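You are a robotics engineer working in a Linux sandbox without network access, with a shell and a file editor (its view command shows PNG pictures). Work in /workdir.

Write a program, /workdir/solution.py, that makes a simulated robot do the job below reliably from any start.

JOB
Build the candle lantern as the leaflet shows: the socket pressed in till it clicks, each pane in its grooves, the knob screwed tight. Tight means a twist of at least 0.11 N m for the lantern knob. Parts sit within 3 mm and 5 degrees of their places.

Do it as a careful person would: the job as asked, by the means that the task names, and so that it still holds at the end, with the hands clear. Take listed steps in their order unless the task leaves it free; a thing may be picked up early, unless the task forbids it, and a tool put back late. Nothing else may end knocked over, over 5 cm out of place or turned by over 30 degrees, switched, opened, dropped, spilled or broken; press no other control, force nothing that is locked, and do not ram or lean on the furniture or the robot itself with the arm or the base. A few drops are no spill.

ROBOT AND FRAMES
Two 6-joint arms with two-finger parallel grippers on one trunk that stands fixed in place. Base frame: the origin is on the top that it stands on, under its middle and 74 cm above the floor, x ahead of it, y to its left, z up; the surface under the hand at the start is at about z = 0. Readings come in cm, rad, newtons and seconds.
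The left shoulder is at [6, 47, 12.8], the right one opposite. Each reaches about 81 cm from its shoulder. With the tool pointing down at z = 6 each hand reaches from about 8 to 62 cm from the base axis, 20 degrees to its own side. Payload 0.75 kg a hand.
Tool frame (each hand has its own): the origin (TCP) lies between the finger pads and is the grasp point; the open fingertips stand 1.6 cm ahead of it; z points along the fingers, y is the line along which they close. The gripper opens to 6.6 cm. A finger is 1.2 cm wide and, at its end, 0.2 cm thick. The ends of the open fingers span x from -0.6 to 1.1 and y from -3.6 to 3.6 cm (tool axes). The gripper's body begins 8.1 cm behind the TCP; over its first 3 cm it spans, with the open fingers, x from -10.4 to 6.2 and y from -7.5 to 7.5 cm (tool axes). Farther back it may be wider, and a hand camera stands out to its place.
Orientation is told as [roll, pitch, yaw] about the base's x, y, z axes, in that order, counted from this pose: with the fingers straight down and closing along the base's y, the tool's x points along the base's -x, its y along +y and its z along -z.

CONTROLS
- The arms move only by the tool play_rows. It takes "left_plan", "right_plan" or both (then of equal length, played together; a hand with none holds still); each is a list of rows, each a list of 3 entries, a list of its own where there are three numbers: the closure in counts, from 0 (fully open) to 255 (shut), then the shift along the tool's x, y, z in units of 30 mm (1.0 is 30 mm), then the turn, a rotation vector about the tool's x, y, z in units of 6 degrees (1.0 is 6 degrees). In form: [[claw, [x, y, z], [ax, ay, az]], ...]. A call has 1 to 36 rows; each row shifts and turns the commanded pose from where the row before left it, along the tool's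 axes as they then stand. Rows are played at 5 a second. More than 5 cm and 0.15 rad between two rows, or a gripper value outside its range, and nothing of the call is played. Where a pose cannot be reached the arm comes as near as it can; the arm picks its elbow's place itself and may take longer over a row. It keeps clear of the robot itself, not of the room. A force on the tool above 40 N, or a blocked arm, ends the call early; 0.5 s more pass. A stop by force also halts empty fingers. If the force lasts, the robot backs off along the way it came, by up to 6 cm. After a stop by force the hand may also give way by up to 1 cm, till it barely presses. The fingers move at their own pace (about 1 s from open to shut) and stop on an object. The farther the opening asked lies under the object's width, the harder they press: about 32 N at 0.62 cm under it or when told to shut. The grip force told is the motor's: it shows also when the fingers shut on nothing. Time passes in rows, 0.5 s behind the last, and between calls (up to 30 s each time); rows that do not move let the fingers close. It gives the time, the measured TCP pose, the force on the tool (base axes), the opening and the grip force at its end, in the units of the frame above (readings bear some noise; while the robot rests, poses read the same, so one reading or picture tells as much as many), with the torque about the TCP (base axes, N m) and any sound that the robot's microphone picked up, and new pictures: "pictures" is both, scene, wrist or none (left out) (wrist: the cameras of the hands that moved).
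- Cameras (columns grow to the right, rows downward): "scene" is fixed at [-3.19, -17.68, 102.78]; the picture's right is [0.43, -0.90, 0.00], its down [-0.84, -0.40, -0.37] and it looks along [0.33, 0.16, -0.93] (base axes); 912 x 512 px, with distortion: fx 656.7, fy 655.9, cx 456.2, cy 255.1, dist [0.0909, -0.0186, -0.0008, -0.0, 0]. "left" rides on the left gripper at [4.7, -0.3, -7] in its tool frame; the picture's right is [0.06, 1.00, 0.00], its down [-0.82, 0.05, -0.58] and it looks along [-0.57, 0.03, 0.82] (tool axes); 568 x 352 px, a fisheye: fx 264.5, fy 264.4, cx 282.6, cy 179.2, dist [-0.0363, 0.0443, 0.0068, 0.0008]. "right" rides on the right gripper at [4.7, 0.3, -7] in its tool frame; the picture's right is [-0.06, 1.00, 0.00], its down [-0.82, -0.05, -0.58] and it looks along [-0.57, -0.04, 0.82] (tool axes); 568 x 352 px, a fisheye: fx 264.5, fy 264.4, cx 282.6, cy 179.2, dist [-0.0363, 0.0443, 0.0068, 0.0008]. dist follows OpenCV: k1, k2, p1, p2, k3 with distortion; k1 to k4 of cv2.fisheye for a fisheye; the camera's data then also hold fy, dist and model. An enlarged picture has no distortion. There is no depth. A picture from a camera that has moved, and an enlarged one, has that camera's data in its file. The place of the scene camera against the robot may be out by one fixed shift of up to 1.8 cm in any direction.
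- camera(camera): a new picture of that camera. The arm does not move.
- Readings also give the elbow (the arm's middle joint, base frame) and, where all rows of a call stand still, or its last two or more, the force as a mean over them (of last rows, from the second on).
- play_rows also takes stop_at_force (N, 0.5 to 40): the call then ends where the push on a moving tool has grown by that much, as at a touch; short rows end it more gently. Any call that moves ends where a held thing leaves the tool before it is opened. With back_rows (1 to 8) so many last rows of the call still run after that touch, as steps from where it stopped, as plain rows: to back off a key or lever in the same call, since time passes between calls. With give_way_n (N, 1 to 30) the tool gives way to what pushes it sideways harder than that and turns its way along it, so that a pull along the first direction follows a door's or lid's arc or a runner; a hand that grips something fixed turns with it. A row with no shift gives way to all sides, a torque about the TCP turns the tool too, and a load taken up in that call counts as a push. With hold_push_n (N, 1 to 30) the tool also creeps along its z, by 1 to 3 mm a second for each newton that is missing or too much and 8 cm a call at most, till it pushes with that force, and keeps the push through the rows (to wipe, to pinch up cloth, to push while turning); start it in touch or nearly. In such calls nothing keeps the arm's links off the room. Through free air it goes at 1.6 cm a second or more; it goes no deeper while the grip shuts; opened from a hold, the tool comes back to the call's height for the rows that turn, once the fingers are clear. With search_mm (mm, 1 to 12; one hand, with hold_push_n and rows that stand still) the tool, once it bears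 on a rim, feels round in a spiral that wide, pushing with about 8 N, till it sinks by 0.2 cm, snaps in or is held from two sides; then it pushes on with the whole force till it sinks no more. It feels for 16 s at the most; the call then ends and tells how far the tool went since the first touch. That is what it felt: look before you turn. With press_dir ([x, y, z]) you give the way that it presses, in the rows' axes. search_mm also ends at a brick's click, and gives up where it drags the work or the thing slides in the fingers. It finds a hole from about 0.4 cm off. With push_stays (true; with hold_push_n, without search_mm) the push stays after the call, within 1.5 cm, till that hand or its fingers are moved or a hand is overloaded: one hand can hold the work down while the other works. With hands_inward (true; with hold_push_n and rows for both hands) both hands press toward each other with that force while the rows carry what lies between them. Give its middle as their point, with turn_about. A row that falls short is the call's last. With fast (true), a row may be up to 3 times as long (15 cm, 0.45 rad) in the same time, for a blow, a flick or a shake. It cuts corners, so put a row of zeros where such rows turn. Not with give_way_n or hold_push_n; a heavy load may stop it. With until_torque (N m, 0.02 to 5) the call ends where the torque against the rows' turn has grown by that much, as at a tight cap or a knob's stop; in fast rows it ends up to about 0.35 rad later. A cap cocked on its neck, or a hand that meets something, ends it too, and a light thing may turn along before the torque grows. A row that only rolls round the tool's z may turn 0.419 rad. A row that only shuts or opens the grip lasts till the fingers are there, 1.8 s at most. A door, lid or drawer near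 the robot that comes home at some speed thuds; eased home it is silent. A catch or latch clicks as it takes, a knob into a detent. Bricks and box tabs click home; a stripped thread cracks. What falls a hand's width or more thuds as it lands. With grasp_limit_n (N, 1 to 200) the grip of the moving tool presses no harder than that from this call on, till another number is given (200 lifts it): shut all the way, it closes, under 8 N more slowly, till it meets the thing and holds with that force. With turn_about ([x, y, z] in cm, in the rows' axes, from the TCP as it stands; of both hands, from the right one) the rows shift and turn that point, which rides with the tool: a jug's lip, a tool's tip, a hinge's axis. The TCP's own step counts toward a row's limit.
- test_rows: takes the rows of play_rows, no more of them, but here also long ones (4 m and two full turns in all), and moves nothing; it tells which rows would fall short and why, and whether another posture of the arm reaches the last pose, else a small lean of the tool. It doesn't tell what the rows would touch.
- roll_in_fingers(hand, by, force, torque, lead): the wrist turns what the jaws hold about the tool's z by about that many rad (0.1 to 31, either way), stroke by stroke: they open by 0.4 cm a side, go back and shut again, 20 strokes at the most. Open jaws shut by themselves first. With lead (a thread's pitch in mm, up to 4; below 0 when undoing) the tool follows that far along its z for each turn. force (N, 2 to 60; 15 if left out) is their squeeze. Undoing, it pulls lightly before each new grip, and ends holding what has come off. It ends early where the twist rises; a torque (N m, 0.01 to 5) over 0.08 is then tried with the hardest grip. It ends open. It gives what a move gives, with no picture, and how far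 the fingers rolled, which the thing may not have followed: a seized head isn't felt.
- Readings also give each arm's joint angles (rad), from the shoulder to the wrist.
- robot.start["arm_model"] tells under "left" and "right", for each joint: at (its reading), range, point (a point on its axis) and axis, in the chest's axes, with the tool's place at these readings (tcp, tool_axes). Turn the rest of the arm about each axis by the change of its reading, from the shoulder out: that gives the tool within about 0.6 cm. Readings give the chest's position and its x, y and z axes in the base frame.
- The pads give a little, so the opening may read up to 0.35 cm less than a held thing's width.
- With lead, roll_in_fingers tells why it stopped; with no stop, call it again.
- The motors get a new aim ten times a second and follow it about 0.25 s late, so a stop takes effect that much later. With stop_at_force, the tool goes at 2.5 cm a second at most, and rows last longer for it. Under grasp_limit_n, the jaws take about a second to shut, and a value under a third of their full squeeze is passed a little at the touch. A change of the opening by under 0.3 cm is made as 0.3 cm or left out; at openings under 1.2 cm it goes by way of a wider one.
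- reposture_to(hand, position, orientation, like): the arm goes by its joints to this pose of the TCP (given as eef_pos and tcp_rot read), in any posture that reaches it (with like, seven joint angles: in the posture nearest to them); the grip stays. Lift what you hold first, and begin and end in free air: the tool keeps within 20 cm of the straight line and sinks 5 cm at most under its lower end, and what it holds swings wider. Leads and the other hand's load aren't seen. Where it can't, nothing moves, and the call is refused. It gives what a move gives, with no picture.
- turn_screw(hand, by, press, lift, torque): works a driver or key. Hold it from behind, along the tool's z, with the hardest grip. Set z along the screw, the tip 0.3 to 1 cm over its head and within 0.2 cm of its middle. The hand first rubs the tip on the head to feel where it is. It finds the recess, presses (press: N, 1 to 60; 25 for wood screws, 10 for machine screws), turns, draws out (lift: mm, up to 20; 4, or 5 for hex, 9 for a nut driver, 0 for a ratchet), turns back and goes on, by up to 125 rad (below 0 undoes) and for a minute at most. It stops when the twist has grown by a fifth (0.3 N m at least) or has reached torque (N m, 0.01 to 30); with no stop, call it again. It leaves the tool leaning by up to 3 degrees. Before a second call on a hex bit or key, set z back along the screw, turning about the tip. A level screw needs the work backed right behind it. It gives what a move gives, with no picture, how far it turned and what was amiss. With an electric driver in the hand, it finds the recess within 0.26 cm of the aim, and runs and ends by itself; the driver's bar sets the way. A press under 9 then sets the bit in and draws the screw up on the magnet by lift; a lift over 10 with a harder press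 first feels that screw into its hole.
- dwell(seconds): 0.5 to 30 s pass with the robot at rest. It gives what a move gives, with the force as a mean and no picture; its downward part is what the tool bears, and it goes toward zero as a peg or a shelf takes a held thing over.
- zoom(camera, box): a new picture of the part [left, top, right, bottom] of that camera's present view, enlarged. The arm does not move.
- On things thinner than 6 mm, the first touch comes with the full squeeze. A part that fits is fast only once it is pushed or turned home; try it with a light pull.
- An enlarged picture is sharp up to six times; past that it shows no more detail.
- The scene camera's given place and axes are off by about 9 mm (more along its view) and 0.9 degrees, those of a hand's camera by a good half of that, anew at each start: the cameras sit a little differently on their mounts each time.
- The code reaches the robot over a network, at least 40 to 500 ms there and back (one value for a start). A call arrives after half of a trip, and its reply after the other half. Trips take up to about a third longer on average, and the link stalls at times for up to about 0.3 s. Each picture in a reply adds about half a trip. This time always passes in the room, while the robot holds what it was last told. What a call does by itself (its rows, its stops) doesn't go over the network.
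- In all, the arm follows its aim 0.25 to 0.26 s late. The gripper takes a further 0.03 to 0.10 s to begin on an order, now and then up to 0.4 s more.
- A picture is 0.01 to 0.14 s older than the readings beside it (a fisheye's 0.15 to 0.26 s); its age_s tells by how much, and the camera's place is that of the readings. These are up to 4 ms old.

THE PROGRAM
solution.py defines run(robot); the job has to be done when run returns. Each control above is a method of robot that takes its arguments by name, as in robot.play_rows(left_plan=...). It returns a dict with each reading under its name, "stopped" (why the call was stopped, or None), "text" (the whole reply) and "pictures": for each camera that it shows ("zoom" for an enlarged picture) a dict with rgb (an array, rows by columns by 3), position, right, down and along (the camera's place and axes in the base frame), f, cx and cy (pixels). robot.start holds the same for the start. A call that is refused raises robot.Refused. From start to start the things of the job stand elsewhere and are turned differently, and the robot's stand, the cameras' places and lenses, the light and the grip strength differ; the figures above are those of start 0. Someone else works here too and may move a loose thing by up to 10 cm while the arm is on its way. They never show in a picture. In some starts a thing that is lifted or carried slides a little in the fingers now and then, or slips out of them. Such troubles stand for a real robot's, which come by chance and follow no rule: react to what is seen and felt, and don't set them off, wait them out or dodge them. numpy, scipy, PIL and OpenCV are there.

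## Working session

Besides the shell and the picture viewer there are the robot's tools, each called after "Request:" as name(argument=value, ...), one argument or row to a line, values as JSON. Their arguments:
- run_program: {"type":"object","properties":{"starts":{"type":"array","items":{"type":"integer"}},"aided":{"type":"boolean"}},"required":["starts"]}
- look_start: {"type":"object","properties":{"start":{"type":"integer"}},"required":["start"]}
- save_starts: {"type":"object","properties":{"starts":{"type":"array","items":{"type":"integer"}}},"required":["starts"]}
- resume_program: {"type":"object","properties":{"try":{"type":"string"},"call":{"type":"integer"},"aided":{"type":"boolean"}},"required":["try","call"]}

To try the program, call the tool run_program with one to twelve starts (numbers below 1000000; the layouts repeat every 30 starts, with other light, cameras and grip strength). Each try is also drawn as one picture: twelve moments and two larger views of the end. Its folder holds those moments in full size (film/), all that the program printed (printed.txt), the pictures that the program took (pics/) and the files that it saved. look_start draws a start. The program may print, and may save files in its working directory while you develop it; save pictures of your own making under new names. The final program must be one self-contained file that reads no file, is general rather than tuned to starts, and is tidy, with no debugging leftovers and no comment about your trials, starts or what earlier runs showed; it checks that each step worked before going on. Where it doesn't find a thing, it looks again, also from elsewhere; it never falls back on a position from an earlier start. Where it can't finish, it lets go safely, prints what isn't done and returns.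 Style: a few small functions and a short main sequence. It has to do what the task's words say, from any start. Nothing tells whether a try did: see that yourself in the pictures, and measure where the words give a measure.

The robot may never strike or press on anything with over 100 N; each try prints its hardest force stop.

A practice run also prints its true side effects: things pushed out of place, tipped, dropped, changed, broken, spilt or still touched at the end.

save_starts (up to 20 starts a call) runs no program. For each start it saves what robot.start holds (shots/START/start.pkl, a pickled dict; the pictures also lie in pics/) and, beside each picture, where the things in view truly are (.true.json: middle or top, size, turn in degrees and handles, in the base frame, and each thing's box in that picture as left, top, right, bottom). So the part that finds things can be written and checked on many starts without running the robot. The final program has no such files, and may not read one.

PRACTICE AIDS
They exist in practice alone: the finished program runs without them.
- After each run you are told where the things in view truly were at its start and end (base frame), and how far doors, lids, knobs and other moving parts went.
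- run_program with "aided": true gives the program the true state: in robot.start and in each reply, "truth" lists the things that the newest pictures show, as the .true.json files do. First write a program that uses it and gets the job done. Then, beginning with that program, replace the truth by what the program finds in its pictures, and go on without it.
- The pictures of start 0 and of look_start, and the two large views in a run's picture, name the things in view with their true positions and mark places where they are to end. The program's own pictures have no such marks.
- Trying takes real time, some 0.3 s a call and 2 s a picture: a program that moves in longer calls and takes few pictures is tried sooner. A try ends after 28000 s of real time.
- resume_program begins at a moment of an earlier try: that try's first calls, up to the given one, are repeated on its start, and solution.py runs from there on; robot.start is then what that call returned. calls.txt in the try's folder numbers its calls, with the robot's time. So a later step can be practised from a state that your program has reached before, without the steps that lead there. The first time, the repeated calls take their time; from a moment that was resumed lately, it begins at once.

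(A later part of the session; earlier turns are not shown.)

```bash
cd /workdir && sed -n 1,420p lantern.py
```

```text
"""Builds the candle lantern. Lengths are in cm; poses are 4x4 matrices in the base frame."""
from collections import namedtuple
from functools import cached_property, lru_cache

import cv2
import numpy as np
from scipy.spatial.transform import Rotation

QUARTER = np.pi / 2
DOWN = np.diag([-1.0, 1.0, -1.0])


class Trouble(Exception):
    """A step did not work out."""


# ---------------------------------------------------------------- geometry

def frame(p=(0, 0, 0), R=np.eye(3)):
    T = np.eye(4)
    T[:3, :3], T[:3, 3] = R, p
    return T


def rot(v):
    return cv2.Rodrigues(np.array(v, float))[0]


def rotvec(T):
    return Rotation.from_matrix(T[:3, :3]).as_rotvec()


def spin(yaw, p=(0, 0, 0)):
    return frame(p, rot([0, 0, yaw]))


def tool(p, yaw=0.0, lean=0.0):
    return frame(p, rot([0, 0, yaw]) @ rot([0, lean, 0]) @ DOWN)


def inv(T):
    return frame(-T[:3, :3].T @ T[:3, 3], T[:3, :3].T)


def apply(T, P):
    return np.asarray(P, float) @ T[:3, :3].T + T[:3, 3]


def place(T, pieces):
    return [apply(T, piece) for piece in pieces]


def raised(T, dz):
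    return frame((0, 0, dz)) @ T


def nudged(T, step):
    return frame(T[:3, 3] + step[:3], rot(step[3:]) @ T[:3, :3])


def offset(T, start):
    return np.r_[T[:3, 3] - start[:3, 3], rotvec(T @ inv(start))]


def heading(T):
    return np.arctan2(-T[0, 1], T[1, 1])


def upright(T):
    return spin(heading(T), T[:3, 3])


def norm(v):
    return np.linalg.norm(v, axis=-1)


def wrap(angle):
    return (angle + np.pi) % (2 * np.pi) - np.pi


# ---------------------------------------------------------------- the kit

def block(hx, hy, z0, z1, x=0.0, y=0.0):
    return np.array([[x + a * hx, y + b * hy, z] for a in (-1, 1) for b in (-1, 1) for z in (z0, z1)])


def turned(*profile):
    a = np.arange(48) * np.pi / 24
    return np.vstack([np.c_[r * np.cos(a), r * np.sin(a), np.full(48, z)] for r, z in profile])


def fingers(gap, up=0.0):
    """Both fingers in the tool frame, from that far above their tips."""
    one = np.array([[x, gap / 2 + y, 1.6 - s] for s in (up, 6.8)
                    for x in (-0.24 - 0.338 * s, 0.74 + 0.22 * s) for y in (0.089 * s, 0.22 + 0.393 * s)])
    return [one, one * [1, -1, 1]]


# A tone weighs log(red, green, blue) so that the part is brighter than what lies behind it.
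BLUE, BRASS, RED, AMBER, PALE, DARK = (-1, 0, 1), (0, 1, -1), (2, -2, 0), (3, -2, -1), (-1.5, 0, 1.5), (0, -1, 0)
# A colour is a range of log(red / green), log(blue / green) and log(green), less those of the table.
LIGHT_BLUE = (-0.6, 0.3, -0.9), (-0.27, 0.7, 0.9)
WOOD = (-0.09, -0.14, -0.9), (0.09, 0.14, 0.6)
HOLE = (-9, -9, -9), (9, 9, -0.85)
ROW = (np.arange(4) - 1.5) * 4.6

# pieces: convex hulls or four-cornered faces, from the middle of the foot; sides: turns that look alike; grasp: where the TCP goes
Part = namedtuple("Part", "pieces tone colour sides grasp width", defaults=(1, None, 0))
PARTS = {
    "base": Part([block(5.6, 5.6, 0, 2.2)], BLUE, LIGHT_BLUE, 4, (0.25, 3.83, 3.0), 3.55),
    "socket": Part([turned((2.1, 0), (2.1, 2.6))], BRASS, ((-0.1, -2, -2), (0.5, -0.42, 1)), 24, (0.25, 0, 3.05), 4.2),
    "candle": Part([turned((1.8, 0), (1.8, 5))], PALE, ((-0.27, 0.1, -0.2), (-0.07, 0.36, 1)), 24, (0.25, 0, 4.7), 3.6),
    "post": Part([block(0.8, 0.8, 0, 10)], BLUE, LIGHT_BLUE, 1, (0.25, 0, 9.7), 1.6),
    "pane": Part([block(3.55, 0.15, 0, 7.8), block(3.55, 0.15, 0, 7.8)[1::2]], AMBER, None, 2, (-0.25, 0, 7.6), 0.3),
    "crown": Part([block(5.6, 1.465, 0, 1.8, y=s) for s in (-4.135, 4.135)]
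                  + [block(1.465, 5.6, 0, 1.8, x=s) for s in (-4.135, 4.135)], BLUE, LIGHT_BLUE, 4, (0.25, 4.135, 2.0), 2.93),
    "roof": Part([np.vstack([block(5.2, 5.2, 0.6, 0.8), block(1.6, 1.6, 2.5, 2.6)]), turned((1.6, 2.6), (1.6, 4.45))],
                 DARK, ((-0.33, 0.15, -2), (-0.1, 0.45, -0.45)), 4, (0.25, 0, 4.6), 3.2),
    "cowl": Part([turned((2.5, 0), (2.5, 0.1), (0.8, 0.9)), turned((0.8, 0.9), (0.8, 1.6))],
                 RED, ((0.13, -0.6, -1.6), (0.6, 0.05, 0.8)), 24, (0.25, 0, 2.45), 1.6),
    "knob": Part([turned((0.8, 0), (0.8, 0.7)), turned((1.27, 0.7), (1.27, 1.8), (0.75, 2.3))],
                 BRASS, ((0, -1.3, -1), (0.24, -0.2, 1)), 24, (0, 0, 2.3), 2.6),
    "posts": Part([block(0.8, 0.8, 2, 10.5, y=y) for y in ROW], BLUE, LIGHT_BLUE),
    "panes": Part([block(3.55, 0.15, 2, 8.3, y=y) for y in ROW], RED, ((0.12, -1, -1), (0.6, -0.1, 0.4))),
}
POSTS, PANES = ([f"{kind} {k + 1}" for k in range(4)] for kind in ("post", "pane"))
PARTS.update({name: PARTS[name[:4]] for name in POSTS + PANES})
LOOSE = ("base", "socket", "candle", "crown", "roof", "cowl", "knob")
RACKS = {"posts": block(1.6, 9.2, 0, 2), "panes": block(4.8, 9.2, 0, 2)}

# The leaflet's steps: the part, its seat from the foot of the base, and how far above that it first meets the lantern.
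STEPS = ([("socket", frame((0, 0, 1.1)), 1.1), ("candle", frame((0, 0, 1.25)), 2.45)]
         + [(name, spin(k * QUARTER) @ frame((4, -4, 1.0)), 1.2) for k, name in enumerate(POSTS)]
         + [(name, spin(k * QUARTER) @ frame((0, -4, 2.2)), 8.8) for k, name in enumerate(PANES)]
         + [("crown", frame((0, 0, 10.2)), 0.8), ("roof", frame((0, 0, 11.35)), 0.6),
            ("cowl", frame((0, 0, 16.0)), 2.1), ("knob", frame((0, 0, 18.0)), 0.15)])


# ---------------------------------------------------------------- seeing

def sample(image, u, outside=0.0):
    grid = np.ascontiguousarray(u, np.float32).reshape(len(u), -1, 2)
    values = cv2.remap(image, grid, None, cv2.INTER_LINEAR, borderValue=[outside] * 4)
    return values.reshape(u.shape[:-1] + image.shape[2:])


def within(colours, colour):
    return np.all((colours > colour[0]) & (colours < colour[1]), axis=-1)


class View:
    """A picture, the pose of its camera and the pieces that hide a part of it."""

    def __init__(self, picture, camera, hidden=()):
        self.picture, self.camera, self.hidden = picture, camera, list(hidden)
        self.log = np.log(picture["rgb"].astype(np.float32) + 6)

    def pixels(self, P):
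        x, y, z = apply(inv(self.camera), P).T
        lens = self.picture
        if lens.get("model") == "fisheye":
            r = np.hypot(x, y) + 1e-9
            angle = np.minimum(np.arctan2(r, z), 1.5)
            scale = angle * np.polyval(np.r_[lens["dist"][::-1], 1], angle ** 2) / r
        else:
            scale = 1 / np.maximum(z, 0.5)
        return np.c_[lens["f"] * x * scale + lens["cx"], lens.get("fy", lens["f"]) * y * scale + lens["cy"]]

    def contour(self, piece):
        """Points along the silhouette of a convex piece, with their pixels and outward normals."""
        hull = cv2.convexHull(self.pixels(piece).astype(np.float32), returnPoints=False).ravel()
        ring = piece[np.r_[hull, hull[0]]]
        along = np.r_[0, np.cumsum(np.minimum(norm(np.diff(self.pixels(ring), axis=0)), 600))]
        s = np.linspace(0, along[-1], max(24, int(along[-1] / 4)), endpoint=False) + 0.5
        P, ahead = (np.column_stack([np.interp(s + d, along, c) for c in ring.T]) for d in (0, 0.01))
        u = self.pixels(P)
        tangent = self.pixels(ahead) - u
        return P, u, np.c_[tangent[:, 1], -tangent[:, 0]] / (norm(tangent)[:, None] + 1e-12)

    def mask(self, pieces, grow=0):
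        mask = np.zeros(self.log.shape[:2], np.uint8)
        for piece in pieces:
            cv2.fillPoly(mask, [np.round(self.contour(piece)[1] * 8).astype(np.int32)], 1, shift=3)
        return cv2.dilate(mask, np.ones((2 * grow + 1,) * 2, np.uint8))

    def outline(self, pieces, blocked):
        """The silhouette of several pieces together with the rims of their faces, and the share of it that is in sight."""
        contours = [self.contour(piece) for piece in pieces]
        P, u, n = (np.vstack(c) for c in zip(*contours))
        face = np.repeat([len(piece) == 4 for piece in pieces], [len(contour[0]) for contour in contours])
        outer = face | (sample(self.mask(pieces), u + 2.5 * n) == 0)
        keep = outer & (sample(blocked, u, 1) == 0)
        return P[keep], u[keep], n[keep], keep.sum() / max(outer.sum(), 1)

    @cached_property
    def chroma(self):
        return cv2.GaussianBlur(self.log @ np.float32([[1, 0, 0], [-1, -1, 1], [0, 1, 0]]), (0, 0), 0.7)

    @cached_property
    def wood(self):
        bare = within(self.chroma, ((0.2, -0.57, 3.8), (0.4, -0.31, 6)))
        return np.median(self.chroma[bare], axis=0) if bare.any() else np.float32([0.3, -0.44, 4.8])

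    @lru_cache(maxsize=2)
    def shade(self, tone):
        """The picture in one tone. For the see-through panes, the grain of dark patches is subdued."""
        shade = (np.log(self.picture["rgb"] + np.float32(40)) if tone == AMBER else self.log) @ np.float32(tone)
        return cv2.GaussianBlur(np.minimum(shade, 0.45 - self.wood[1]) if tone == BRASS else shade, (0, 0), 1.0)

    def shows(self, colour):
        return within(self.chroma - self.wood, colour)

    def on_plane(self, image, grid):
        u = self.pixels(grid.reshape(-1, 3)).reshape(*grid.shape[:2], 2)
        return sample(np.uint8(image) & (1 - self.mask(self.hidden, 2)), u)


def search(view, shade, blocked, pieces, T, reach, turns):
    """The shift over the table and the turn at which an outline meets the most edges."""
    step = np.clip(norm(np.diff(view.pixels(T[:3, 3] + np.eye(3)[:2] * reach / 17), axis=0))[0], 1, 20)
    slope = np.dstack(np.gradient(cv2.GaussianBlur(shade, (0, 0), step / 1.5))[::-1]) * (1 - blocked[..., None]) * (1 + step)
    shifts = np.mgrid[-reach:reach:25j, -reach:reach:25j, 0:1].reshape(3, -1).T
    most, best = 0, T
    for G in (T @ spin(turn) for turn in turns):
        P, _, n, _ = view.outline(place(G, pieces), blocked * 0)
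        if len(P) >= 10:
            few = slice(None, None, len(P) // 80 + 1)
            u = view.pixels((P[few, None] + shifts).reshape(-1, 3)).reshape(-1, len(shifts), 2)
            votes = np.clip(-(sample(slope, u) * n[few, None]).sum(2), -0.1, 0.2).mean(0)
            if votes.max() > most:
                most, best = votes.max(), frame(shifts[votes.argmax()]) @ G
    return best


def edges(shade, u, n, span):
    """The steepest fall of the shade along each normal, and whether it is a clear one."""
    s = np.arange(-span - 2, span + 3)
    profile = sample(shade, u[:, None] + s[:, None] * n[:, None])
    fall = (profile[:, :-2] - profile[:, 2:]) / 2
    i, k = (fall * np.exp(-(s[1:-1] / span) ** 2 / 2))[:, 1:-1].argmax(1) + 1, np.arange(len(u))
    a, b, c = fall[k, i - 1], fall[k, i], fall[k, i + 1]
    distance = s[i + 1] + np.clip((a - c) / np.minimum(a - 2 * b + c, -1e-6) / 2, -1, 1)
    return u + distance[:, None] * n, (b > 0.03) & (b >= a) & (b >= c)


def fit(view, pieces, tone, T, spread, reach=0, turns=(0,), hidden=()):
    """Lays the outline of a model on the picture. Gives its pose and the shares of it that match and are in sight."""
    shade, blocked = view.shade(tone), view.mask(view.hidden + list(hidden), 4)
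    blocked[:3] = blocked[-3:] = blocked[:, :3] = blocked[:, -3:] = 1
    if reach:
        T = search(view, shade, blocked, pieces, T, reach, turns)
    start, prior = T, 1 / np.array(spread) ** 2
    for span in (14, 8, 5, 3, 3):
        P, u, n, seen = view.outline(place(T, pieces), blocked)
        if len(P) < 10:
            return T, 0.0, 0.0
        edge, clear = edges(shade, u, n, span)
        P, alike = apply(inv(T), P), n @ n.T > 0.75
        weight, even = 1, 60 / np.maximum(alike.sum(1), 8)
        if len(pieces[-1]) == 4:  # a thin plate is placed by its short ends
            weight = even = 60 / np.maximum((alike & (abs(n @ u.T - (n * u).sum(1)[:, None]) < 20)).sum(1), 4)

        def miss(T):
            return ((view.pixels(apply(T, P)) - edge) * n).sum(1)
        for _ in range(4):
            r = miss(T)
            J = np.array([(miss(nudged(T, e * 1e-4)) - r) / 1e-4 for e in np.eye(6)]).T
            w = clear * weight / (1 + (4 * r / span) ** 2) / (span / 3) ** 2
            T = nudged(T, -np.linalg.solve(J.T @ (J * w[:, None]) + np.diag(prior), J.T @ (w * r) + prior * offset(T, start)))
    slack = max(1.2, 0.035 * view.picture["f"] / norm(apply(T, P.mean(0)) - view.camera[:3, 3]))
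    return T, np.average(clear & (abs(miss(T)) < slack), weights=even), seen


def best_fit(view, pieces, tone, guesses, spread, merit=lambda T: 0, **options):
    """The fit that matches best, of those from several guesses. The first guess is favoured."""
    fits = [fit(view, pieces, tone, T, spread, **options) for T in guesses]
    return max(fits, key=lambda f: f[1] + merit(f[0]) - min(norm(offset(f[0], guesses[0]) * [0.15, 0.15, 0.25, 1, 1, 1]), 0.15))


def ending(view, pane):
    """How sharply the streak of a pane that is seen edge-on ends where its outline does."""
    u, patch, total = view.contour(pane)[1], np.mgrid[-2:3, 1:9].reshape(2, -1).T, 0
    for way in (1, -1):
        end = u[way * u[:, 1] > max(way * u[:, 1]) - 2].mean(0) + np.array([[0, 0], [-15, 0], [15, 0]])[:, None]
        fall = sample(view.shade(AMBER), end - way * patch) - sample(view.shade(AMBER), end + way * patch)
        total += min(fall.mean(1) @ [2, -1, -1], 0.4)
    return total


def likeness(view, name, T):
    """How well the colours inside, around and at the middle of an outline suit the part."""
    part, free = PARTS[name], view.mask(view.hidden, 3) == 0
    pieces, own, wood = place(T, part.pieces), view.shows(part.colour), view.shows(WOOD)

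    def share(of, region):
        return of[region & free].mean() if (region & free).any() else 0.5
    score = share(own, view.mask(pieces) > 0) * share(wood, view.mask(pieces, 7) > view.mask(pieces, 3))
    if name in ("base", "crown"):
        score *= share(wood if name == "crown" else ~wood, view.mask(place(T, [block(1, 1, 1, 1.1)])) > 0)
    if name == "knob":
        score *= np.exp(-25 * share(view.shows(HOLE), view.mask(place(T, [turned((0.7, 1), (0.7, 2))])) > 0))
    return score


def sightings(view, name):
    """Scores and poses of the patches in a view that could be the part."""
    part, corners = PARTS[name], np.vstack(PARTS[name].pieces)
    grid = np.mgrid[-36:36:0.25, -36:36:0.25, 0:1][..., 0].transpose(1, 2, 0) + np.r_[view.camera[:2, 3], corners[:, 2].mean()]
    shown, size = np.float32(view.on_plane(view.shows(part.colour), grid)), np.int32(4 * np.ptp(corners, axis=0)[1::-1])
    fill = cv2.GaussianBlur(3 * cv2.blur(shown, size) - 3 * cv2.blur(shown, size + 12), (0, 0), 1.5)
    peaks = (fill > 0.2) & (fill == cv2.dilate(fill, np.ones((13, 13))))
    found = []
    for middle in grid[peaks][np.argsort(-fill[peaks])[:5]]:
        T, match, seen = fit(view, part.pieces, part.tone, frame(middle * [1, 1, 0]),
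                             [2, 2, 0.7, 0.04, 0.04, 0.1], 3, np.arange(12 if part.sides == 4 else 1) * QUARTER / 12)
        if seen > 0.5:
            found.append((match * seen ** 0.5 * likeness(view, name, T) * np.exp(-(T[2, 3] / 2.5) ** 2), T))
    return found


# ---------------------------------------------------------------- an arm

JOINTS = [0, 1, 3, 4, 5, 6]
WRIST = (0, 0, -20)
FRICTION = np.array([1.5, 12, 8, 3, 4, 3.5]) / 1000


class Arm:
    """Moves one arm along joint paths, making up for its friction and for the lean of its wrist."""

    def __init__(self, robot, name, obstacles):
        self.robot, self.name, self.side, self.obstacles = robot, name, 1 if name == "left" else -1, obstacles
        model, chest = robot.start["arm_model"][name], np.array(robot.start["chest position"])
        self.axes = np.array(model["axis"])[JOINTS]
        self.axes /= norm(self.axes)[:, None]
        self.points = np.array(model["point"])[JOINTS] + chest
        self.q0, self.limits = np.array(model["at"])[JOINTS], np.array(model["range"])[JOINTS]
        self.T0 = frame(model["tcp"] + chest, Rotation.from_matrix(np.array(model["tool_axes"]).T).as_matrix())
        self.shoulder, self.lens = self.points[1], robot.start["pictures"][name]
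        self.claw, self.way, self.load, self.heard = 0, np.zeros(6), [], ""
        self.lean, self.baseline, self.mark = np.zeros(3), 10.0, None
        self.read(robot.start)
        self.aim = self.q
        axes = Rotation.from_matrix(np.c_[self.lens["right"], self.lens["down"], self.lens["along"]]).as_matrix()
        self.eye = inv(self.T) @ frame(self.lens["position"], axes)

    def read(self, reply):
        self.reply, self.gap, self.push = reply, reply[self.name + "_finger_gap"], reply[self.name + "_wrist_force"][2]
        self.heard += str(reply.get("heard", ""))
        told = frame(reply[self.name + "_eef_pos"], Rotation.from_euler("xyz", reply[self.name + "_tcp_rot"]).as_matrix() @ DOWN)
        self.q = np.array(reply[self.name + "_joint angles"])[JOINTS]
        T, J = self.chain(self.q)
        self.q = self.q + np.linalg.solve(J.T @ J + 1e-3 * np.eye(6), J.T @ offset(told, T))

    def chain(self, q):
        T, axes, points = np.eye(4), [], []
        for axis, point, angle in zip(self.axes, self.points, q - self.q0):
            axes.append(T[:3, :3] @ axis)
            points.append(apply(T, point))
            T = T @ frame(point - rot(axis * angle) @ point, rot(axis * angle))
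        T = T @ self.T0
        return T, np.c_[np.cross(axes, T[:3, 3] - np.array(points)), axes].T

    def pose(self, q):
        T, J = self.chain(q)
        return nudged(T, np.r_[0, 0, 0, J[3:, 3:] @ self.lean])

    @property
    def T(self):
        return self.pose(self.q)

    def ik(self, goal, q):
        for _ in range(25):
            T, J = self.chain(q)
            error = offset(goal, nudged(T, np.r_[0, 0, 0, J[3:, 3:] @ self.lean]))
            if norm(error[:3]) < 0.003 and norm(error[3:]) < 1e-4:
                return q if np.all((q > self.limits[:, 0] + 0.05) & (q < self.limits[:, 1] - 0.05)) else None
            step = np.linalg.lstsq(J, error, rcond=None)[0]
            q = q + step / max(1, abs(step).max() / 0.4)
        return None

    def bearing(self, T):
        return np.arctan2(*(T[:2, 3] - self.shoulder[:2])[::-1])

    def level(self, T, again=False):
        """Learns the lean of the wrist from the seen pose of a level thing, and gives that pose anew.
        If the thing is seen again, the shift that it seems to have made tells the twist of the wrist."""
        seen, axes = inv(self.T) @ T, self.chain(self.q)[1][3:, 3:]
        for _ in range(3):
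            error, tilts = np.cross((self.T @ seen)[:3, 2], [0, 0, 1])[:2], axes[:2, :2]
            self.lean[:2] += np.linalg.solve(tilts.T @ tilts + 0.01 * np.eye(2), tilts.T @ error)
        if again:
            way, shift = np.array([self.T, self.T @ seen])[:, :2, 3] - self.mark
            self.baseline = 0.8 * self.baseline + way @ way
            if norm(shift) < 0.15 * norm(way):
                self.lean[2] += (way[0] * shift[1] - way[1] * shift[0]) / self.baseline * axes[2, 2]
        self.mark = np.array([self.T, self.T @ seen])[:, :2, 3]
        return upright(self.T @ seen)

    def play(self, commands):
        """Plays a list of joint commands as rows. Tells whether they ran to their end."""
        rows = []
        for a, b in zip([self.aim] + commands, commands):
            step = offset(self.chain(b)[0], self.chain(a)[0])
            poses = [self.chain(q)[0] for q in np.linspace(a, b, 2 + int(max(norm(step[:3]) / 4.5, norm(step[3:]) / 0.14)))]
            steps = [inv(before) @ after for before, after in zip(poses, poses[1:])]
            rows += [[self.claw, list(s[:3, 3] / 3), list(rotvec(s) / np.radians(6))] for s in steps]
        self.aim = commands[-1]
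        for i in range(0, len(rows), 36):
            self.read(self.robot.play_rows(**{self.name + "_plan": rows[i:i + 36]}))
            if self.reply["stopped"] or "out of reach" in self.reply["text"]:
                self.aim = self.q
                if "left the tool" in str(self.reply["stopped"]):
                    self.load = []
                    raise Trouble("a part slipped from the fingers")
                return False
        return True

    def follow(self, path, trust=1.0):
        """Leads each joint by its friction; that share of the miss that is trusted is made up for from now on."""
```

```bash
cd /workdir && sed -n 420,760p lantern.py
```

```text
        """Leads each joint by its friction; that share of the miss that is trusted is made up for from now on."""
        commands = []
        for a, b in zip([self.q] + path, path):
            self.way = np.where(abs(b - a) > 1e-4, np.sign(b - a), self.way)
            commands.append(b + self.way * FRICTION)
        if self.play(commands + commands[-1:]):
            self.aim = self.aim + trust * (self.q - path[-1])
        elif trust:
            raise Trouble("the arm did not get through")

    def joints(self, poses):
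        path = [self.q]
        for T in poses:
            path.append(self.ik(T, path[-1]))
            if path[-1] is None:
                raise Trouble("a pose is out of reach")
        return path[1:]

    def move(self, goal, pace=2.5, trust=1.0):
        step = offset(goal, self.T)
        self.follow(self.joints(nudged(self.T, s * step) for s in eased(max(norm(step[:3]) / pace, norm(step[3:]) / 0.1))), trust)

    def roll(self, T):
        return wrap(heading(T) - self.bearing(T))

    def stretch(self, T):
        return norm(apply(T, WRIST) - self.shoulder)

    def drawn_in(self, T, limit=58.0):
        """The pose, shifted along the arm as far as it takes to reach it."""
        *out, up = apply(T, WRIST) - self.shoulder
        reach = np.clip(norm(out), 19, np.sqrt(limit ** 2 - up ** 2))
        return frame(np.r_[np.multiply(out, reach / norm(out) - 1), 0]) @ T

    def route(self, goal, height):
        """Poses that lead up, across and round the mast, and down to the goal."""
        limit = max(58, self.stretch(self.T), self.stretch(goal))
        up, down = ([T] + [self.drawn_in(raised(T, s * rise), limit) for s in eased(abs(rise) / 2.5) if rise > 0]
                    for T in (self.T, goal) for rise in [height - T[2, 3]])
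        a, b = (np.r_[T[:3, 3], self.roll(T), rotvec(spin(-heading(T)) @ T @ frame(R=DOWN))] for T in (up[-1], down[-1]))
        across = []
        for s in eased(max(norm(b[:3] - a[:3]) / 3, norm(b[3:] - a[3:]) / 0.1)):
            p, turn = (a + s * (b - a))[:3], (a + np.clip(1.4 * s - 0.2, 0, 1) * (b - a))[3:]
            p[:2] *= 1 + max(18 / norm(p[:2]) - 1, 0) * min(1, 5 * s, 5 * (1 - s))
            across.append(self.drawn_in(spin(self.bearing(frame(p)) + turn[0], p) @ frame(R=rot(turn[1:]) @ DOWN), limit))
        return up[1:], across[:-1], down[::-1]

    def travel(self, goal):
        """Goes by the lowest route that keeps clear of all things, also of one that has been moved unseen."""
        tops, lowest = self.obstacles(), 9.5 + max([1.6] + [piece[:, 2].max() for piece in self.load])
        options = []
        for height in np.arange(lowest, 33, 2.5):
            up, across, down = self.route(goal, height)
            options.append((sum(max(2.5 - self.clearance(tops, T), 0) ** 2 for T in across) + height / 50, up + across + down))
            if options[-1][0] < 1:
                break
        self.follow(self.joints(min(options, key=lambda option: option[0])[1]))

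    def clearance(self, tops, G, gap=None):
        """The distance from the hand and its load, coming down to the pose G, to the nearest of these points."""
        half = (self.gap if gap is None else gap) / 2
        P = apply(inv(G), tops[norm(tops[:, :2] - G[:2, 3]) < 16])
        boxes = [block(1.1, half + 1, 0, 1.6, 0.2), block(2.3, half + 2.6, -2, -1.2), block(2, 3, -6, -5.8, 5),
                 block(3, 7.8, -8, -7.8), block(5.3, 4, -9, -8.1, -5.3)] + self.load
        return min(norm(np.maximum(np.maximum(box.min(0) - (0, 0, 99) - P, P - box.max(0)), 0)).min(initial=9) for box in boxes)

    def strain(self, G, tops, gap=None):
        """What speaks against working at the pose G: a stretched or folded arm, a wound-up wrist, things in the way."""
        stretch, roll = self.stretch(raised(G, 4)), self.roll(G)
        if stretch > 59.6 or abs(roll) > 2.8:
            return 1000 + stretch
        folded = max(19.5 - norm((apply(G, (0, 0, -8)) - self.shoulder)[:2]), 0) * (0.5 + 4 * (roll + 0.25) ** 2)
        return max(stretch - 55, 0) ** 2 / 2 + stretch / 50 + folded + roll ** 2 / 4 + 8 * max(2 - self.clearance(tops, G, gap), 0) ** 2

    def land(self, goal, tolerance=0.05, limit=99):
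        """Comes down on the goal from the same side each time, until it is met or the push passes the limit."""
        for attempt in range(10):
            start, end = self.joints([raised(goal, 1.2), goal]) + np.array([[0.008, 0, 0, 0.015, 0, 0.015], [0] * 6])
            self.follow([(self.q + start) / 2, start, start] + list(np.linspace(start, end, 4)[1:]), max(1 / (1 + attempt), 0.3))
            if self.misplaced(goal) < tolerance + attempt * 0.006 or self.push > limit:
                break

    def sink(self, z):
        """Goes on straight down from a landing, to that height."""
        step = self.joints([raised(self.T, z - self.T[2, 3])])[0] - self.q
        self.play(list(self.aim + np.outer([0.25, 0.5, 0.75, 1, 1], step)))

    def misplaced(self, goal):
        """How far to the side the low points of the load, or the TCP, are from where they would be at the goal."""
        P = np.vstack(self.load + [np.zeros((0 if self.load else 1, 3))])
        P = P[P[:, 2] > P[:, 2].max() - 0.7]
        return norm((apply(self.T, P) - apply(goal, P))[:, :2]).max()

    def grip(self, gap):
        self.claw = float(np.clip(255 * (1 - gap / 6.6), 0, 255))
        self.play([self.aim])

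    def view(self, picture, q=None):
        T = self.pose(self.q if q is None else q)
        return View(picture, T @ self.eye, place(T, fingers(self.gap)))

    def look(self, pieces=None):
        """The whole picture, or an enlarged one of these pieces."""
        if pieces is None:
            return self.view(self.robot.camera(camera=self.name)["pictures"][self.name])
        u, size = self.view(self.lens).pixels(np.vstack(pieces)), self.lens["rgb"].shape[1::-1]
        middle, half = (u.min(0) + u.max(0)) / 2, np.maximum(np.ptp(u, axis=0) / 2 + 25, 70)
        corner = np.clip(middle - half, 0, np.subtract(size, 140))
        box = np.r_[corner, np.clip(middle + half, corner + 140, size)].astype(int).tolist()
        return self.view(self.robot.zoom(camera=self.name, box=box)["pictures"]["zoom"])

    def calibrate(self):
        """Finds where the camera truly sits from the outline of the fingers."""
        self.grip(3.3)
        for x, y in ((26, 25), (20, 18), (32, 30), (18, 28)):
            self.travel(tool((x, y * self.side, 26), -self.side * QUARTER / 2))
            view = self.look(place(self.T, [block(2, 4, 1, 2)]))
            for reach in (1.8, 0, 0):
                view.hidden = place(self.T, fingers(self.gap, 4.5))
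                T, match, _ = fit(view, fingers(self.gap), DARK, self.T, [0.5, 0.5, 0.5, 0.002, 0.002, 0.003], reach)
                view.camera = self.T @ inv(T) @ view.camera
            if match > 0.85:
                self.eye = inv(self.T) @ view.camera
                return self.grip(6.6)
        raise Trouble("the fingers are not seen")

    def park(self):
        self.travel(tool((26, 55 * self.side, 30), -self.side * QUARTER / 2))


def eased(length):
    s = np.linspace(0, 1, int(length) + 3)[1:]
    return s / 2 + (1 - np.cos(np.pi * s)) / 4


# ---------------------------------------------------------------- the table

CELL = 0.5
GRID = np.mgrid[-15:75:CELL, -80:60:CELL, 0:1][..., 0].transpose(1, 2, 0)
MAST = turned((2.8, 0), (2.8, 80))
SURVEY = {"left": (38, 28, 18, 8), "right": (-9, -20, -31, -42, -53, -64)}
# How a part may have slid and swung in the fingers.
SLIDES = [frame((x, 0, z + 1), rot([0, a, 0])) @ frame((0, 0, -1)) for x in (0, -0.3, 0.3, -0.6, 0.6) for z in (0, -0.35, 0.35)
          for a in (0, -0.05, 0.05, -0.1, 0.1, -0.17, 0.17)]


def stamp(heights, pieces, grow=0):
    """Enters the tops of these pieces in a height map."""
    for piece in pieces:
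        cells = np.zeros(heights.shape, np.uint8)
        cv2.fillConvexPoly(cells, cv2.convexHull(np.int32(np.round((piece - GRID[0, 0])[:, 1::-1] / CELL))), 1)
        heights = np.maximum(heights, cv2.dilate(cells, np.ones((2 * int(grow / CELL) + 1,) * 2)) * piece[:, 2].max())
    return heights


def room(taken):
    return cv2.distanceTransform(np.uint8(~taken), cv2.DIST_L2, 5) * CELL


def turns_of(name):
    return [spin(2 * np.pi * k / PARTS[name].sides) for k in range(PARTS[name].sides)]


class Table:
    """What is known of the things on the table, and the hands that fetch them."""

    def __init__(self, robot):
        self.arms = self.left, self.right = Arm(robot, "left", self.tops), Arm(robot, "right", self.tops)
        self.where, self.built, self.failed, self.busy, self.site, self.source = {}, {}, [], None, None, None
        self.fixed = stamp(np.full(GRID.shape[:2], 0.0), [MAST])

    def use(self, arm):
        if self.busy not in (None, arm):
            self.busy.park()
        self.busy = arm
        return arm

    def sweep(self):
        shots = []
        for arm in self.arms:
            self.use(arm).grip(6.6)
            for y in SURVEY[arm.name]:
                arm.travel(tool((25, y, 32), -arm.side * QUARTER))
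                shots.append((arm, arm.look().picture, arm.q))
        return shots

    def spotted(self, views, name):
        """Notes the best sighting of a part, if there is one. One on top of another thing counts for less."""
        others = self.tops([name])[:, :2]
        found = [(score * (1 if name in RACKS or norm(others - T[:2, 3]).min() > 0.6 else 0.6), T)
                 for view in views for score, T in sightings(view, name)]
        score, T = max(found, key=lambda f: f[0], default=(0, None))
        if score > 0.3:
            self.where[name] = on_table(T)
        return score > 0.3

    def recognise(self, shots, names):
        views = [arm.view(picture, q) for arm, picture, q in shots]
        for name in names:
            if not self.spotted(views, name):
                raise Trouble(f"no sight of the {name}")
        return views

    def chart(self, shots):
        """Notes all parts. Whatever else is not bare table is taken to rise steeply from its rim."""
        bare = np.zeros(GRID.shape[:2], bool)
        for view in self.recognise(shots, tuple(RACKS) + LOOSE):
            wood = cv2.erode(np.uint8(view.shows(WOOD)), np.ones((3, 3)))
            bare |= (view.on_plane(wood, GRID) > 0) & (norm(GRID[..., :2] - view.camera[:2, 3]) < 48)
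        bare |= stamp(self.fixed * 0, self.pieces(self.where), 3) > 0
        heights = np.minimum(3 * room(bare), 27) * cv2.morphologyEx(np.uint8(~bare), cv2.MORPH_OPEN, np.ones((5, 5)))
        self.fixed = stamp(heights, [MAST])

    def measure_rack(self, rack, side=0):
        """Looks closely at a rack, which from afar may have been taken for one shifted by a slot."""
        arm, part, was = self.use(self.left), PARTS[rack], self.where[rack]
        arm.travel(arm.drawn_in(tool(was[:3, 3] + (0, 0, 23), heading(was)) @ frame((0, side, 0))))
        guesses = [was @ frame((x, y, 0)) for x in (0, -3, 3) for y in (0, -4.6, 4.6)]
        view = arm.look([piece for T in guesses for piece in place(T, part.pieces)])
        fits = [fit(view, part.pieces, part.tone, T, [1, 1, 1, 0.05, 0.05, 0.1], 2.3, (-0.1, 0, 0.1)) for T in guesses]

        def weakest(T):
            return min(np.prod(fit(view, [piece], part.tone, T, [0.3, 0.3, 0.3, 0.05, 0.01, 0.02], 0.6)[1:]) for piece in part.pieces)
        T, match, seen = max(fits, key=lambda f: f[1] * f[2] + weakest(f[0]))
        if match < 0.25:
            raise Trouble(f"no sight of the {rack}")
        self.where[rack] = arm.level(T, again=side < 0) if side else on_table(T)

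    def measure_roof(self, side):
        """Measures the roof with the right hand, from above and that far to the side."""
        arm = self.use(self.right)
        for tries_left in (2, 1, 0):
            T = self.where["roof"]
            arm.travel(arm.drawn_in(tool(T[:3, 3] + (0, 0, 21), arm.bearing(T)) @ frame((0, side, 0))))
            self.spotted([arm.look()], "roof")
            try:
                self.where["roof"] = arm.level(self.measure(arm, "roof"), again=side < 0)
                return
            except Trouble:
                if not tries_left:
                    raise
                self.find_again(arm, "roof")

    def explore(self):
        """Charts the table. Each hand looks at a level thing from two sides, to learn the lean and the twist of its wrist."""
        self.right.park()
        for arm in self.arms:
            self.use(arm).calibrate()
        shots = self.sweep()
        self.chart(shots)
        for side in (4, -4):
            self.measure_roof(side)
        for side in (4, -4):
            self.measure_rack("posts", side)
        self.chart(shots)
        for rack in RACKS:
            self.measure_rack(rack)
            T = self.where.pop(rack)
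            self.fixed = stamp(self.fixed, [apply(T, RACKS[rack])])
            self.where.update({f"{rack[:-1]} {4 - k}": T @ frame((0, y, 0.5)) for k, y in enumerate(ROW)})

    def pieces(self, names):
        return [piece for name in names for piece in place(self.where[name], PARTS[name].pieces)]

    def lantern(self, names=None):
        """The pieces of the parts built so far, from the foot of the base."""
        return [piece for name in (self.built if names is None else names) for piece in place(self.built[name], PARTS[name].pieces)]

    def heights(self, without=()):
        pieces = self.pieces(set(self.where) - set(without))
        return stamp(self.fixed, pieces + (place(self.where["base"], self.lantern()) if self.built and "base" not in without else []))

    def tops(self, without=()):
        heights = self.heights(without)
        return np.c_[GRID[heights > 0][:, :2], heights[heights > 0]]

    def measure(self, arm, name, reach=2.5):
        """Looks closely at a part where it is thought to be. With no reach, it has been measured just before."""
        part, was = PARTS[name], self.where[name]
        racked = name not in LOOSE
        pieces = [np.maximum(piece, (-9, -9, 1.5)) for piece in part.pieces] if racked else part.pieces
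        view = arm.look(place(was, pieces))
        flat = reach and part.sides == 4
        spread = [1, 1, 1, 0.05, 0.05, 0.1] if flat else [1, 1, 0.3, 0.01, 0.01, 0.05] if racked else [1, 1, 0.2, 0.003, 0.003, 0.003]
        T, match, seen = fit(view, pieces, part.tone, was, spread, reach, np.arange(-2, 3) * 0.06 if flat else (0,))
        if racked:
            guesses = [frame(np.r_[T[:2, 3], was[2, 3]], was[:3, :3]) @ frame((x, 0, 0)) for x in (0, -0.5, 0.5, -1, 1, -1.5, 1.5)]
            T, match, seen = best_fit(view, pieces, part.tone, guesses, spread, reach=0.5)
        if match < 0.4 or seen < 0.3 or abs(T[2, 3] - was[2, 3]) > 1.5 or (reach and not racked and likeness(view, name, T) < 0.3):
            raise Trouble(f"the {name} is not where it was")
        self.where[name] = upright(T)
        return T

    def find_again(self, arm, name):
        """Looks for a part around where it was, then all over the table."""
        arm.grip(6.6)
        was = self.where[name]
        for turn in (0, 1.2, -1.2):
            arm.travel(arm.drawn_in(tool(was[:3, 3] + (0, 0, 27), arm.bearing(was) + turn)))
            if self.spotted([arm.look()], name):
                return
        self.recognise(self.sweep(), [name])

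    def best_grasp(self, name, arms, detour=0):
        """The arm and the pose of its hand on the part that suit best. All but an upright left hand cost the detour."""
        (x, y, z), tops = PARTS[name].grasp, self.tops([name])
        holds = [turn @ tool((0, y, z), yaw, lean) @ frame((-x, 0, 0)) for turn in turns_of(name)
                 for yaw in ((0, np.pi) if y else (QUARTER / 2,) if name == "roof" else (0,))
                 for lean in (0, -0.15, -0.3, -0.45, 0.15, 0.3)]

        def cost(arm, hold):
            G = self.where[name] @ hold
            return (arm.strain(G, tops, opening(name)) + 12 * norm(hold[:2, 2]) + sum(abs(wrap(heading(G) - yaw)) < 0.4 for yaw in self.failed)
                    + 0.5 * (arm is not self.busy) + detour * (arm is not self.left or hold[2, 2] > -0.999))
        return min(((arm, hold) for arm in arms for hold in holds), key=lambda choice: cost(*choice))

    def pick(self, name, arm, hold):
        """Looks at a part from above and again from close by, closes the hand on it and lifts it."""
        part = PARTS[name]
        over = np.vstack(part.pieces)[:, 2].max() + 2 - part.grasp[2]
        self.failed.append(heading(self.where[name] @ hold))
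        self.use(arm).grip(6.6)
        side, height = (4.6, 10) if name in PANES else (0, 11 if part.sides == 4 else 6)
        arm.travel(arm.drawn_in(raised(self.where[name] @ hold @ frame((0, side, 0)), height), 59))
        self.measure(arm, name)
        arm.grip(opening(name))
        arm.land(raised(self.where[name] @ hold, over), 0.1)
        if name in LOOSE:
            self.measure(arm, name, 0)
        take(arm, name, self.where[name], hold)
        self.source, self.failed = (name, self.where.pop(name)), []
        arm.move(raised(arm.T, 2.2), 1)

    def carry(self, name, choose, deliver):
        """Picks a part up and delivers it, trying again after each mishap."""
        for tries_left in range(9, -1, -1):
            grasp = None if self.busy.load else choose()
            try:
                if grasp:
                    self.pick(name, *grasp)
                return deliver(self.busy)
```

```bash
cd /workdir && sed -n 760,1080p lantern.py
```

```text
                return deliver(self.busy)
            except Trouble as trouble:
                print(f"{name}: {trouble}")
                if not tries_left:
                    raise
                self.recover(self.busy, name)

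    def recover(self, arm, name):
        """Rises clear; a part that is not in the hand is looked for."""
        if not holds(arm, name):
            let_go(arm, name)
        arm.move(arm.drawn_in(raised(arm.T, 3), 59.5), trust=0)
        if not arm.load and name in LOOSE:
            self.where.setdefault(name, on_table(arm.T))
            self.find_again(arm, name)
        elif not arm.load and name not in self.where:
            self.where[name] = self.source[1]

    def spot(self, name, arms, need, reserved=(), loose=0.5, steady=0.0):
        """The place that these arms reach best with that much room around it; loose parts count by the weight given."""
        cost = norm(GRID - self.where.get(name, arms[0].T)[:3, 3]) / 200 + np.maximum(need + 10 - norm(GRID), 0) / 2
        for arm in arms:
            reach = norm(GRID[..., :2] - arm.shoulder[:2])
            cost = cost + np.maximum(abs(reach - 36) - 7, 0) ** 2 / 60 + 5 * np.maximum(reach - 54, 0)
            cost = cost + steady * np.maximum(abs(reach - 29) - 3, 0)
        for weight, without in ((4, LOOSE), (loose, [name])):
            taken = self.heights(without) > 0
            for other in list(reserved) + [self.site] * (self.site is not None):
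                taken |= norm(GRID - other[:3, 3]) < 8
            cost = cost + weight * np.maximum(need - room(taken), 0)
        cost = cost + 2 * np.maximum(10.5 - room(self.heights(LOOSE[1:]) > 7.5), 0)
        return frame(GRID[np.unravel_index(cost.argmin(), cost.shape)])

    def vacate(self, spot, need, keep):
        for name in LOOSE:
            if name != keep and name not in self.built and name in self.where and norm(self.where[name][:2, 3] - spot[:2, 3]) < need + radius(name) - 1.5:
                self.shift(name, self.arms, lambda arm: self.spot(name, [arm], radius(name) + 3.5, [spot], 4))

    def shift(self, name, arms, target, turns=None):
        """Carries a part to another place on the table."""
        self.carry(name, lambda: self.best_grasp(name, arms), lambda arm: self.set_down(arm, name, target(arm), turns))

    def set_down(self, arm, name, spot, turns=None):
        tops = self.tops()
        goal = min((spot @ turn @ inv(arm.held) for turn in turns or turns_of("socket")),
                   key=lambda G: arm.strain(G, tops, opening(name)))
        arm.travel(raised(goal, 2.5))
        arm.move(raised(goal, -0.3), 1, trust=0)
        if not holds(arm, name):
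            raise Trouble("the hand is empty")
        self.where[name] = on_table(arm.T @ arm.held)
        let_go(arm, name)
        arm.move(raised(arm.T, 4))

    def bring(self, name):
        """Gets a part to where the left hand can take it straight from above, and gives that grasp."""
        if name not in LOOSE:
            return self.best_grasp(name, [self.left])
        for detour in (8, 30, 100):
            arm, hold = self.best_grasp(name, self.arms, detour)
            if arm is self.left and hold[2, 2] < -0.999:
                return arm, hold
            dock = self.spot(name, [self.left] + [arm] * (arm is self.right), radius(name) + 3)
            self.vacate(dock, radius(name) + 3, name)
            self.shift(name, [arm], lambda arm: dock)
        raise Trouble(f"the {name} could not be brought over")

    def set_base(self):
        site = self.spot("base", [self.left], 11.5, [self.spot("crown", self.arms, 11, loose=0)], steady=0.5)
        self.site = site @ spin(self.left.bearing(site) + QUARTER / 2)
        self.vacate(self.site, 12, "base")
        self.carry("base", lambda: self.bring("base"), lambda arm: self.set_down(arm, "base", self.site, turns_of("base")))
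        self.built["base"] = np.eye(4)

    def landmarks(self):
        """The pieces by which the lantern is told, and their tone."""
        names = ["roof"] if "roof" in self.built else [name for name in self.built if PARTS[name].tone == BLUE]
        return self.lantern(names), PARTS[names[0]].tone

    def sight(self, arm, again=False):
        """Notes the pose of the lantern as the hand's camera sees it; if again, it has been seen just before."""
        was, (pieces, tone) = self.where["base"], self.landmarks()
        view = arm.look(place(was, pieces[-4:] if "crown" in self.built else pieces[:1] if len(self.built) < 7 else pieces))
        spread = [0.3, 0.3, 0.05, 0.001, 0.001, 0.001] if again else [0.5, 0.5, 0.3, 0.003, 0.003, 0.05]
        hidden = place(arm.T, arm.load) + (place(was, self.lantern(PANES)) if arm.load and "pane 4" in self.built and tone == BLUE else [])
        T, match, seen = max((fit(view, pieces, tone, was, spread, reach, hidden=hidden) for reach in (0, 2)), key=lambda f: f[1])
        if match < 0.5 or abs(T[2, 3] - was[2, 3]) > 1:
            self.find_lantern(arm)
            raise Trouble("the lantern is not where it was")
        self.where["base"] = arm.level(T, again)
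        view.camera = self.where["base"] @ inv(T) @ view.camera
        view.hidden = place(arm.T, fingers(arm.gap))
        return view

    def find_lantern(self, arm):
        """Looks for the lantern from higher up, from both sides."""
        was, found = self.where["base"], []
        guesses = [was] + [frame((x, y, 0)) @ was for x in range(-9, 10, 3) for y in range(-9, 10, 3)]
        for side in (-7, 7):
            arm.travel(arm.drawn_in(tool(was[:3, 3] + (0, 0, 31), heading(arm.T)) @ frame((0, side, 0))))
            found.append(best_fit(arm.look(), *self.landmarks(), guesses, [1, 1, 0.3, 0.01, 0.01, 0.1], reach=2,
                                  turns=np.arange(-5, 6) * 0.12, hidden=place(arm.T, arm.load)))
        T, match, seen = max(found, key=lambda f: f[1] * f[2])
        if match > 0.5:
            self.where["base"] = on_table(T)

    def inspect(self, arm, name):
        """Finds how the part truly sits in the hand."""
        view = View(arm.look(place(arm.T, arm.load)).picture, arm.eye, fingers(arm.gap))
        behind = place(inv(arm.T) @ self.where["base"], self.lantern()) if PARTS[name].tone in (BLUE, PALE) else ()
        T, match, seen = best_fit(view, arm.load, PARTS[name].tone, SLIDES, [0.3, 0.04, 0.3, 0.01, 0.03, 0.01], hidden=behind,
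                                  merit=lambda T: name in PANES and ending(view, apply(T, arm.load[0])))
        return T if match > 0.4 else np.eye(4)

    def line_up(self, arm, name, seat, entry):
        """Brings the held part to just over its seat. Gives the seat, turned as it suits the hand."""
        part = PARTS[name]
        if part.sides == 24:
            hold_as(arm, name, arm.held @ spin(QUARTER / 2 - heading(frame(R=DOWN) @ arm.held)))
        tops, aside = self.tops(["base"]), 9 if name in ("candle", "crown", "roof") else -4

        def goal(height, aside=0.0, turn=np.eye(4)):
            G = raised(self.where["base"] @ seat @ turn @ inv(arm.held), height)
            return G @ frame((0, aside if (inv(G) @ self.where["base"])[1, 3] > -1 else -aside, 0))
        seat = seat @ min(turns_of("base" if part.sides == 24 else name),
                          key=lambda turn: arm.strain(goal(0, 0, turn), tops) + arm.strain(goal(entry + 2, aside, turn), tops))
        arm.travel(goal(entry + 2, aside))
        hold_as(arm, name, self.inspect(arm, name) @ arm.held)
        self.sight(arm)
        arm.land(goal(entry + 1, 3.5 if part.sides == 4 else 0), 0.4)
        self.sight(arm, again=True)
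        return seat

    def insert(self, arm, name, home, entry):
        """Goes down to the pose home in stages, as long as nothing is in the way. Tells whether it got there."""
        limit = arm.push + 4

        def blocked(height):
            above = arm.T[2, 3] - home[2, 3]
            return above > max(height + 0.36, 0.45) or (height > 0.45 and arm.push > limit)
        arm.land(raised(home, entry + 0.4), limit=limit)
        if arm.push > limit:
            return False
        arm.sink(home[2, 3] + entry - 0.7)
        if blocked(entry - 0.7):
            return False
        for height in np.arange(entry - 1.6, 0.4, -1.6):
            arm.move(raised(home, height), 0.6, trust=0)
            if blocked(height):
                return False
        arm.move(raised(home, -0.15 if name in PANES else -0.5), 0.6, trust=0)
        return arm.T[2, 3] - home[2, 3] < (0.45 if name == "socket" else 0.3) and holds(arm, name)

    def lies_flat(self, arm, name, seat):
        """Tells whether a part lies level on its seat, with no corner standing proud."""
        part, home = PARTS[name], self.where["base"] @ seat
        T, match, seen = fit(arm.look(place(home, part.pieces)), part.pieces, part.tone, home, [0.5, 0.5, 0.5, 0.05, 0.05, 0.05], 1)
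        corners = np.vstack(part.pieces)
        return match > 0.4 and norm(T[:2, 2]) < 0.04 and (apply(T, corners) - apply(home, corners))[:, 2].max() < 0.4

    def put(self, arm, name, seat, entry):
        """Sets the held part into the lantern and lets go. If it does not sit, it is lifted out again."""
        seat = self.line_up(arm, name, seat, entry)
        home = self.where["base"] @ seat @ inv(arm.held)
        sits = self.insert(arm, name, home, entry)
        if sits:
            if name == "knob":
                self.screw(arm, self.where["base"] @ seat)
            let_go(arm, name)
            left = arm.T
            arm.move(arm.drawn_in(raised(left, 8 if PARTS[name].sides == 4 else 4), 59.5))
            if PARTS[name].sides == 4 and not self.lies_flat(arm, name, seat):
                arm.land(raised(left, 2), 0.1)
                take(arm, name, left @ arm.held, inv(arm.held))
                sits = False
        if not sits:
            arm.move(raised(home, entry + 1), 1, trust=0)
            raise Trouble(f"the {name} does not go in")
        return seat

    def screw(self, arm, seat):
        """Runs the knob down its stud till the twist is met twice over. The hand drifts, so it is centred every few strokes."""
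        centred = tool(seat[:3, 3] + PARTS["knob"].grasp, heading(arm.T))
        above, rolled, tight = arm.joints([raised(centred, 1.2)]), 0, 0
        for _ in range(16):
            arm.read(arm.robot.roll_in_fingers(hand=arm.name, by=7.5, force=15, torque=0.16, lead=1))
            arm.aim, rolled, stopped = arm.q, rolled + arm.reply["fingers rolled"], str(arm.reply["stopped"])
            tight = tight + 1 if "torque asked for" in stopped else 0
            let_go(arm, "knob")
            arm.follow(above)
            if tight >= 2 and rolled > 25 and (tight == 4 or self.lies_flat(arm, "roof", self.built["roof"])):
                return
            if tight == 4 or "nothing" in stopped:
                break
            arm.land(raised(centred, -min(rolled / 63, 0.6)), 0.07)
        raise Trouble("the knob did not come tight")

    def leans(self, arm):
        """Looks at the lantern from above. Gives how far the top of each post is off its place, in the post's axes."""
        arm.grip(6.6)
        arm.travel(arm.drawn_in(tool(self.where["base"][:3, 3] + (0, 0, 22), heading(arm.T))))
        view, leans = self.sight(arm), {}
        for name in POSTS:
            seat, others = self.where["base"] @ self.built[name], self.lantern({"base", *POSTS} - {name})
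            T, match, seen = fit(view, PARTS[name].pieces, BLUE, seat, [0.01, 0.01, 0.01, 0.03, 0.03, 0.01],
                                 hidden=place(self.where["base"], others))
            leans[name] = apply(inv(seat) @ T, (0, 0, 10))[:2] * (match > 0.5)
        return leans

    def pinch(self, arm, name, yaw):
        """Closes the hand on the top of a post, which sets it upright, and lets go."""
        def goal(height):
            return self.where["base"] @ self.built[name] @ tool((0, 0, 11 + height), yaw) @ frame((-0.25, 0, 0))
        tops = self.tops(["base"])
        yaw = min((yaw, yaw + np.pi), key=lambda yaw: arm.strain(self.where["base"] @ self.built[name] @ tool((0, 0, 11), yaw), tops))
        arm.travel(goal(3))
        self.sight(arm)
        arm.land(goal(1.2), 0.4)
        self.sight(arm, again=True)
        arm.grip(opening(name))
        arm.land(goal(0))
        arm.grip(0)
        let_go(arm, name)
        arm.move(goal(4))

    def true_up(self):
        """A pane may leave a post leaning outward, where neither the next pane nor the crown would meet it."""
        for _ in range(5):
            try:
                name, lean = max(self.leans(self.left).items(), key=lambda item: abs(item[1]).max())
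                if abs(lean).max() < 0.12:
                    return
                self.pinch(self.left, name, QUARTER * (abs(lean[0]) > abs(lean[1])))
            except Trouble as trouble:
                print(f"posts: {trouble}")

    def install(self, name, seat, entry):
        seat = self.carry(name, lambda: self.bring(name), lambda arm: self.put(arm, name, seat, entry))
        if name == "socket":
            self.press_socket()
        self.built[name] = seat
        if name in POSTS[-1:] + PANES:
            self.true_up()
        if name == "knob" and not self.lies_flat(self.left, "roof", self.built.pop("roof")):
            raise Trouble("the roof has come off its seat")

    def withdraw(self):
        """Puts back what is still held and takes the hand away."""
        try:
            if self.busy.load:
                self.set_down(self.busy, *self.source, [np.eye(4)])
            self.busy.park()
        except Trouble as trouble:
            print(f"The hand is not parked: {trouble}.")

    def press_socket(self):
        """Presses on the socket's floor with the shut fingers, harder each time, till it clicks."""
        arm = self.left
        self.sight(arm, again=True)
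        floor = tool(self.where["base"][:3, 3] + (0, 0, 3), heading(arm.T)) @ frame((-0.25, 0, 0))
        arm.grip(0)
        arm.land(raised(floor, 2.8), 0.1)
        for depth in (0.6, 1.1, 1.6, 2.1):
            if "snap" not in arm.heard:
                arm.move(raised(floor, -depth), 0.6, trust=0)
        arm.move(raised(floor, 5))
        if "snap" not in arm.heard:
            raise Trouble("the socket did not click")


def on_table(T):
    return spin(heading(T), T[:3, 3] * [1, 1, 0])


def radius(name):
    return norm(np.vstack(PARTS[name].pieces)[:, :2]).max()


def opening(name):
    return min(PARTS[name].width + (1.3 if PARTS[name].tone == BLUE else 2), 6.6)


def hold_as(arm, name, held):
    arm.held, arm.load = held, place(held, PARTS[name].pieces)


def take(arm, name, T, hold):
    """Comes down round a part at T and closes the hand on it."""
    goal = T @ hold
    arm.move(goal, 1, trust=0)
    if abs(arm.T[2, 3] - goal[2, 3]) > 0.1:
        arm.move(raised(goal, np.clip(goal[2, 3] - arm.T[2, 3], -0.3, 0.3)), trust=0)
    if arm.T[2, 3] > goal[2, 3] + 0.5:
        raise Trouble("the fingers landed on something")
    arm.grip(0)
    if not holds(arm, name):
        raise Trouble("the hand is empty")
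    seen = inv(arm.T) @ T
    hold_as(arm, name, frame((seen[0, 3], inv(hold)[1, 3], seen[2, 3]), inv(hold)[:3, :3]))


def holds(arm, name):
    return arm.claw == 255 and -0.45 < arm.gap - PARTS[name].width < 0.25 and arm.gap > 0.08


def let_go(arm, name):
    arm.grip(opening(name))
    arm.load = []


def run(robot):
    table = Table(robot)
    try:
        table.explore()
        table.set_base()
        for step in STEPS:
            table.install(*step)
        print("The lantern is built.")
    except (Trouble, robot.Refused) as trouble:
        print(f"Stopped: {trouble}. Not done:", ", ".join(name for name, *_ in STEPS if name not in table.built))
    table.withdraw()
```

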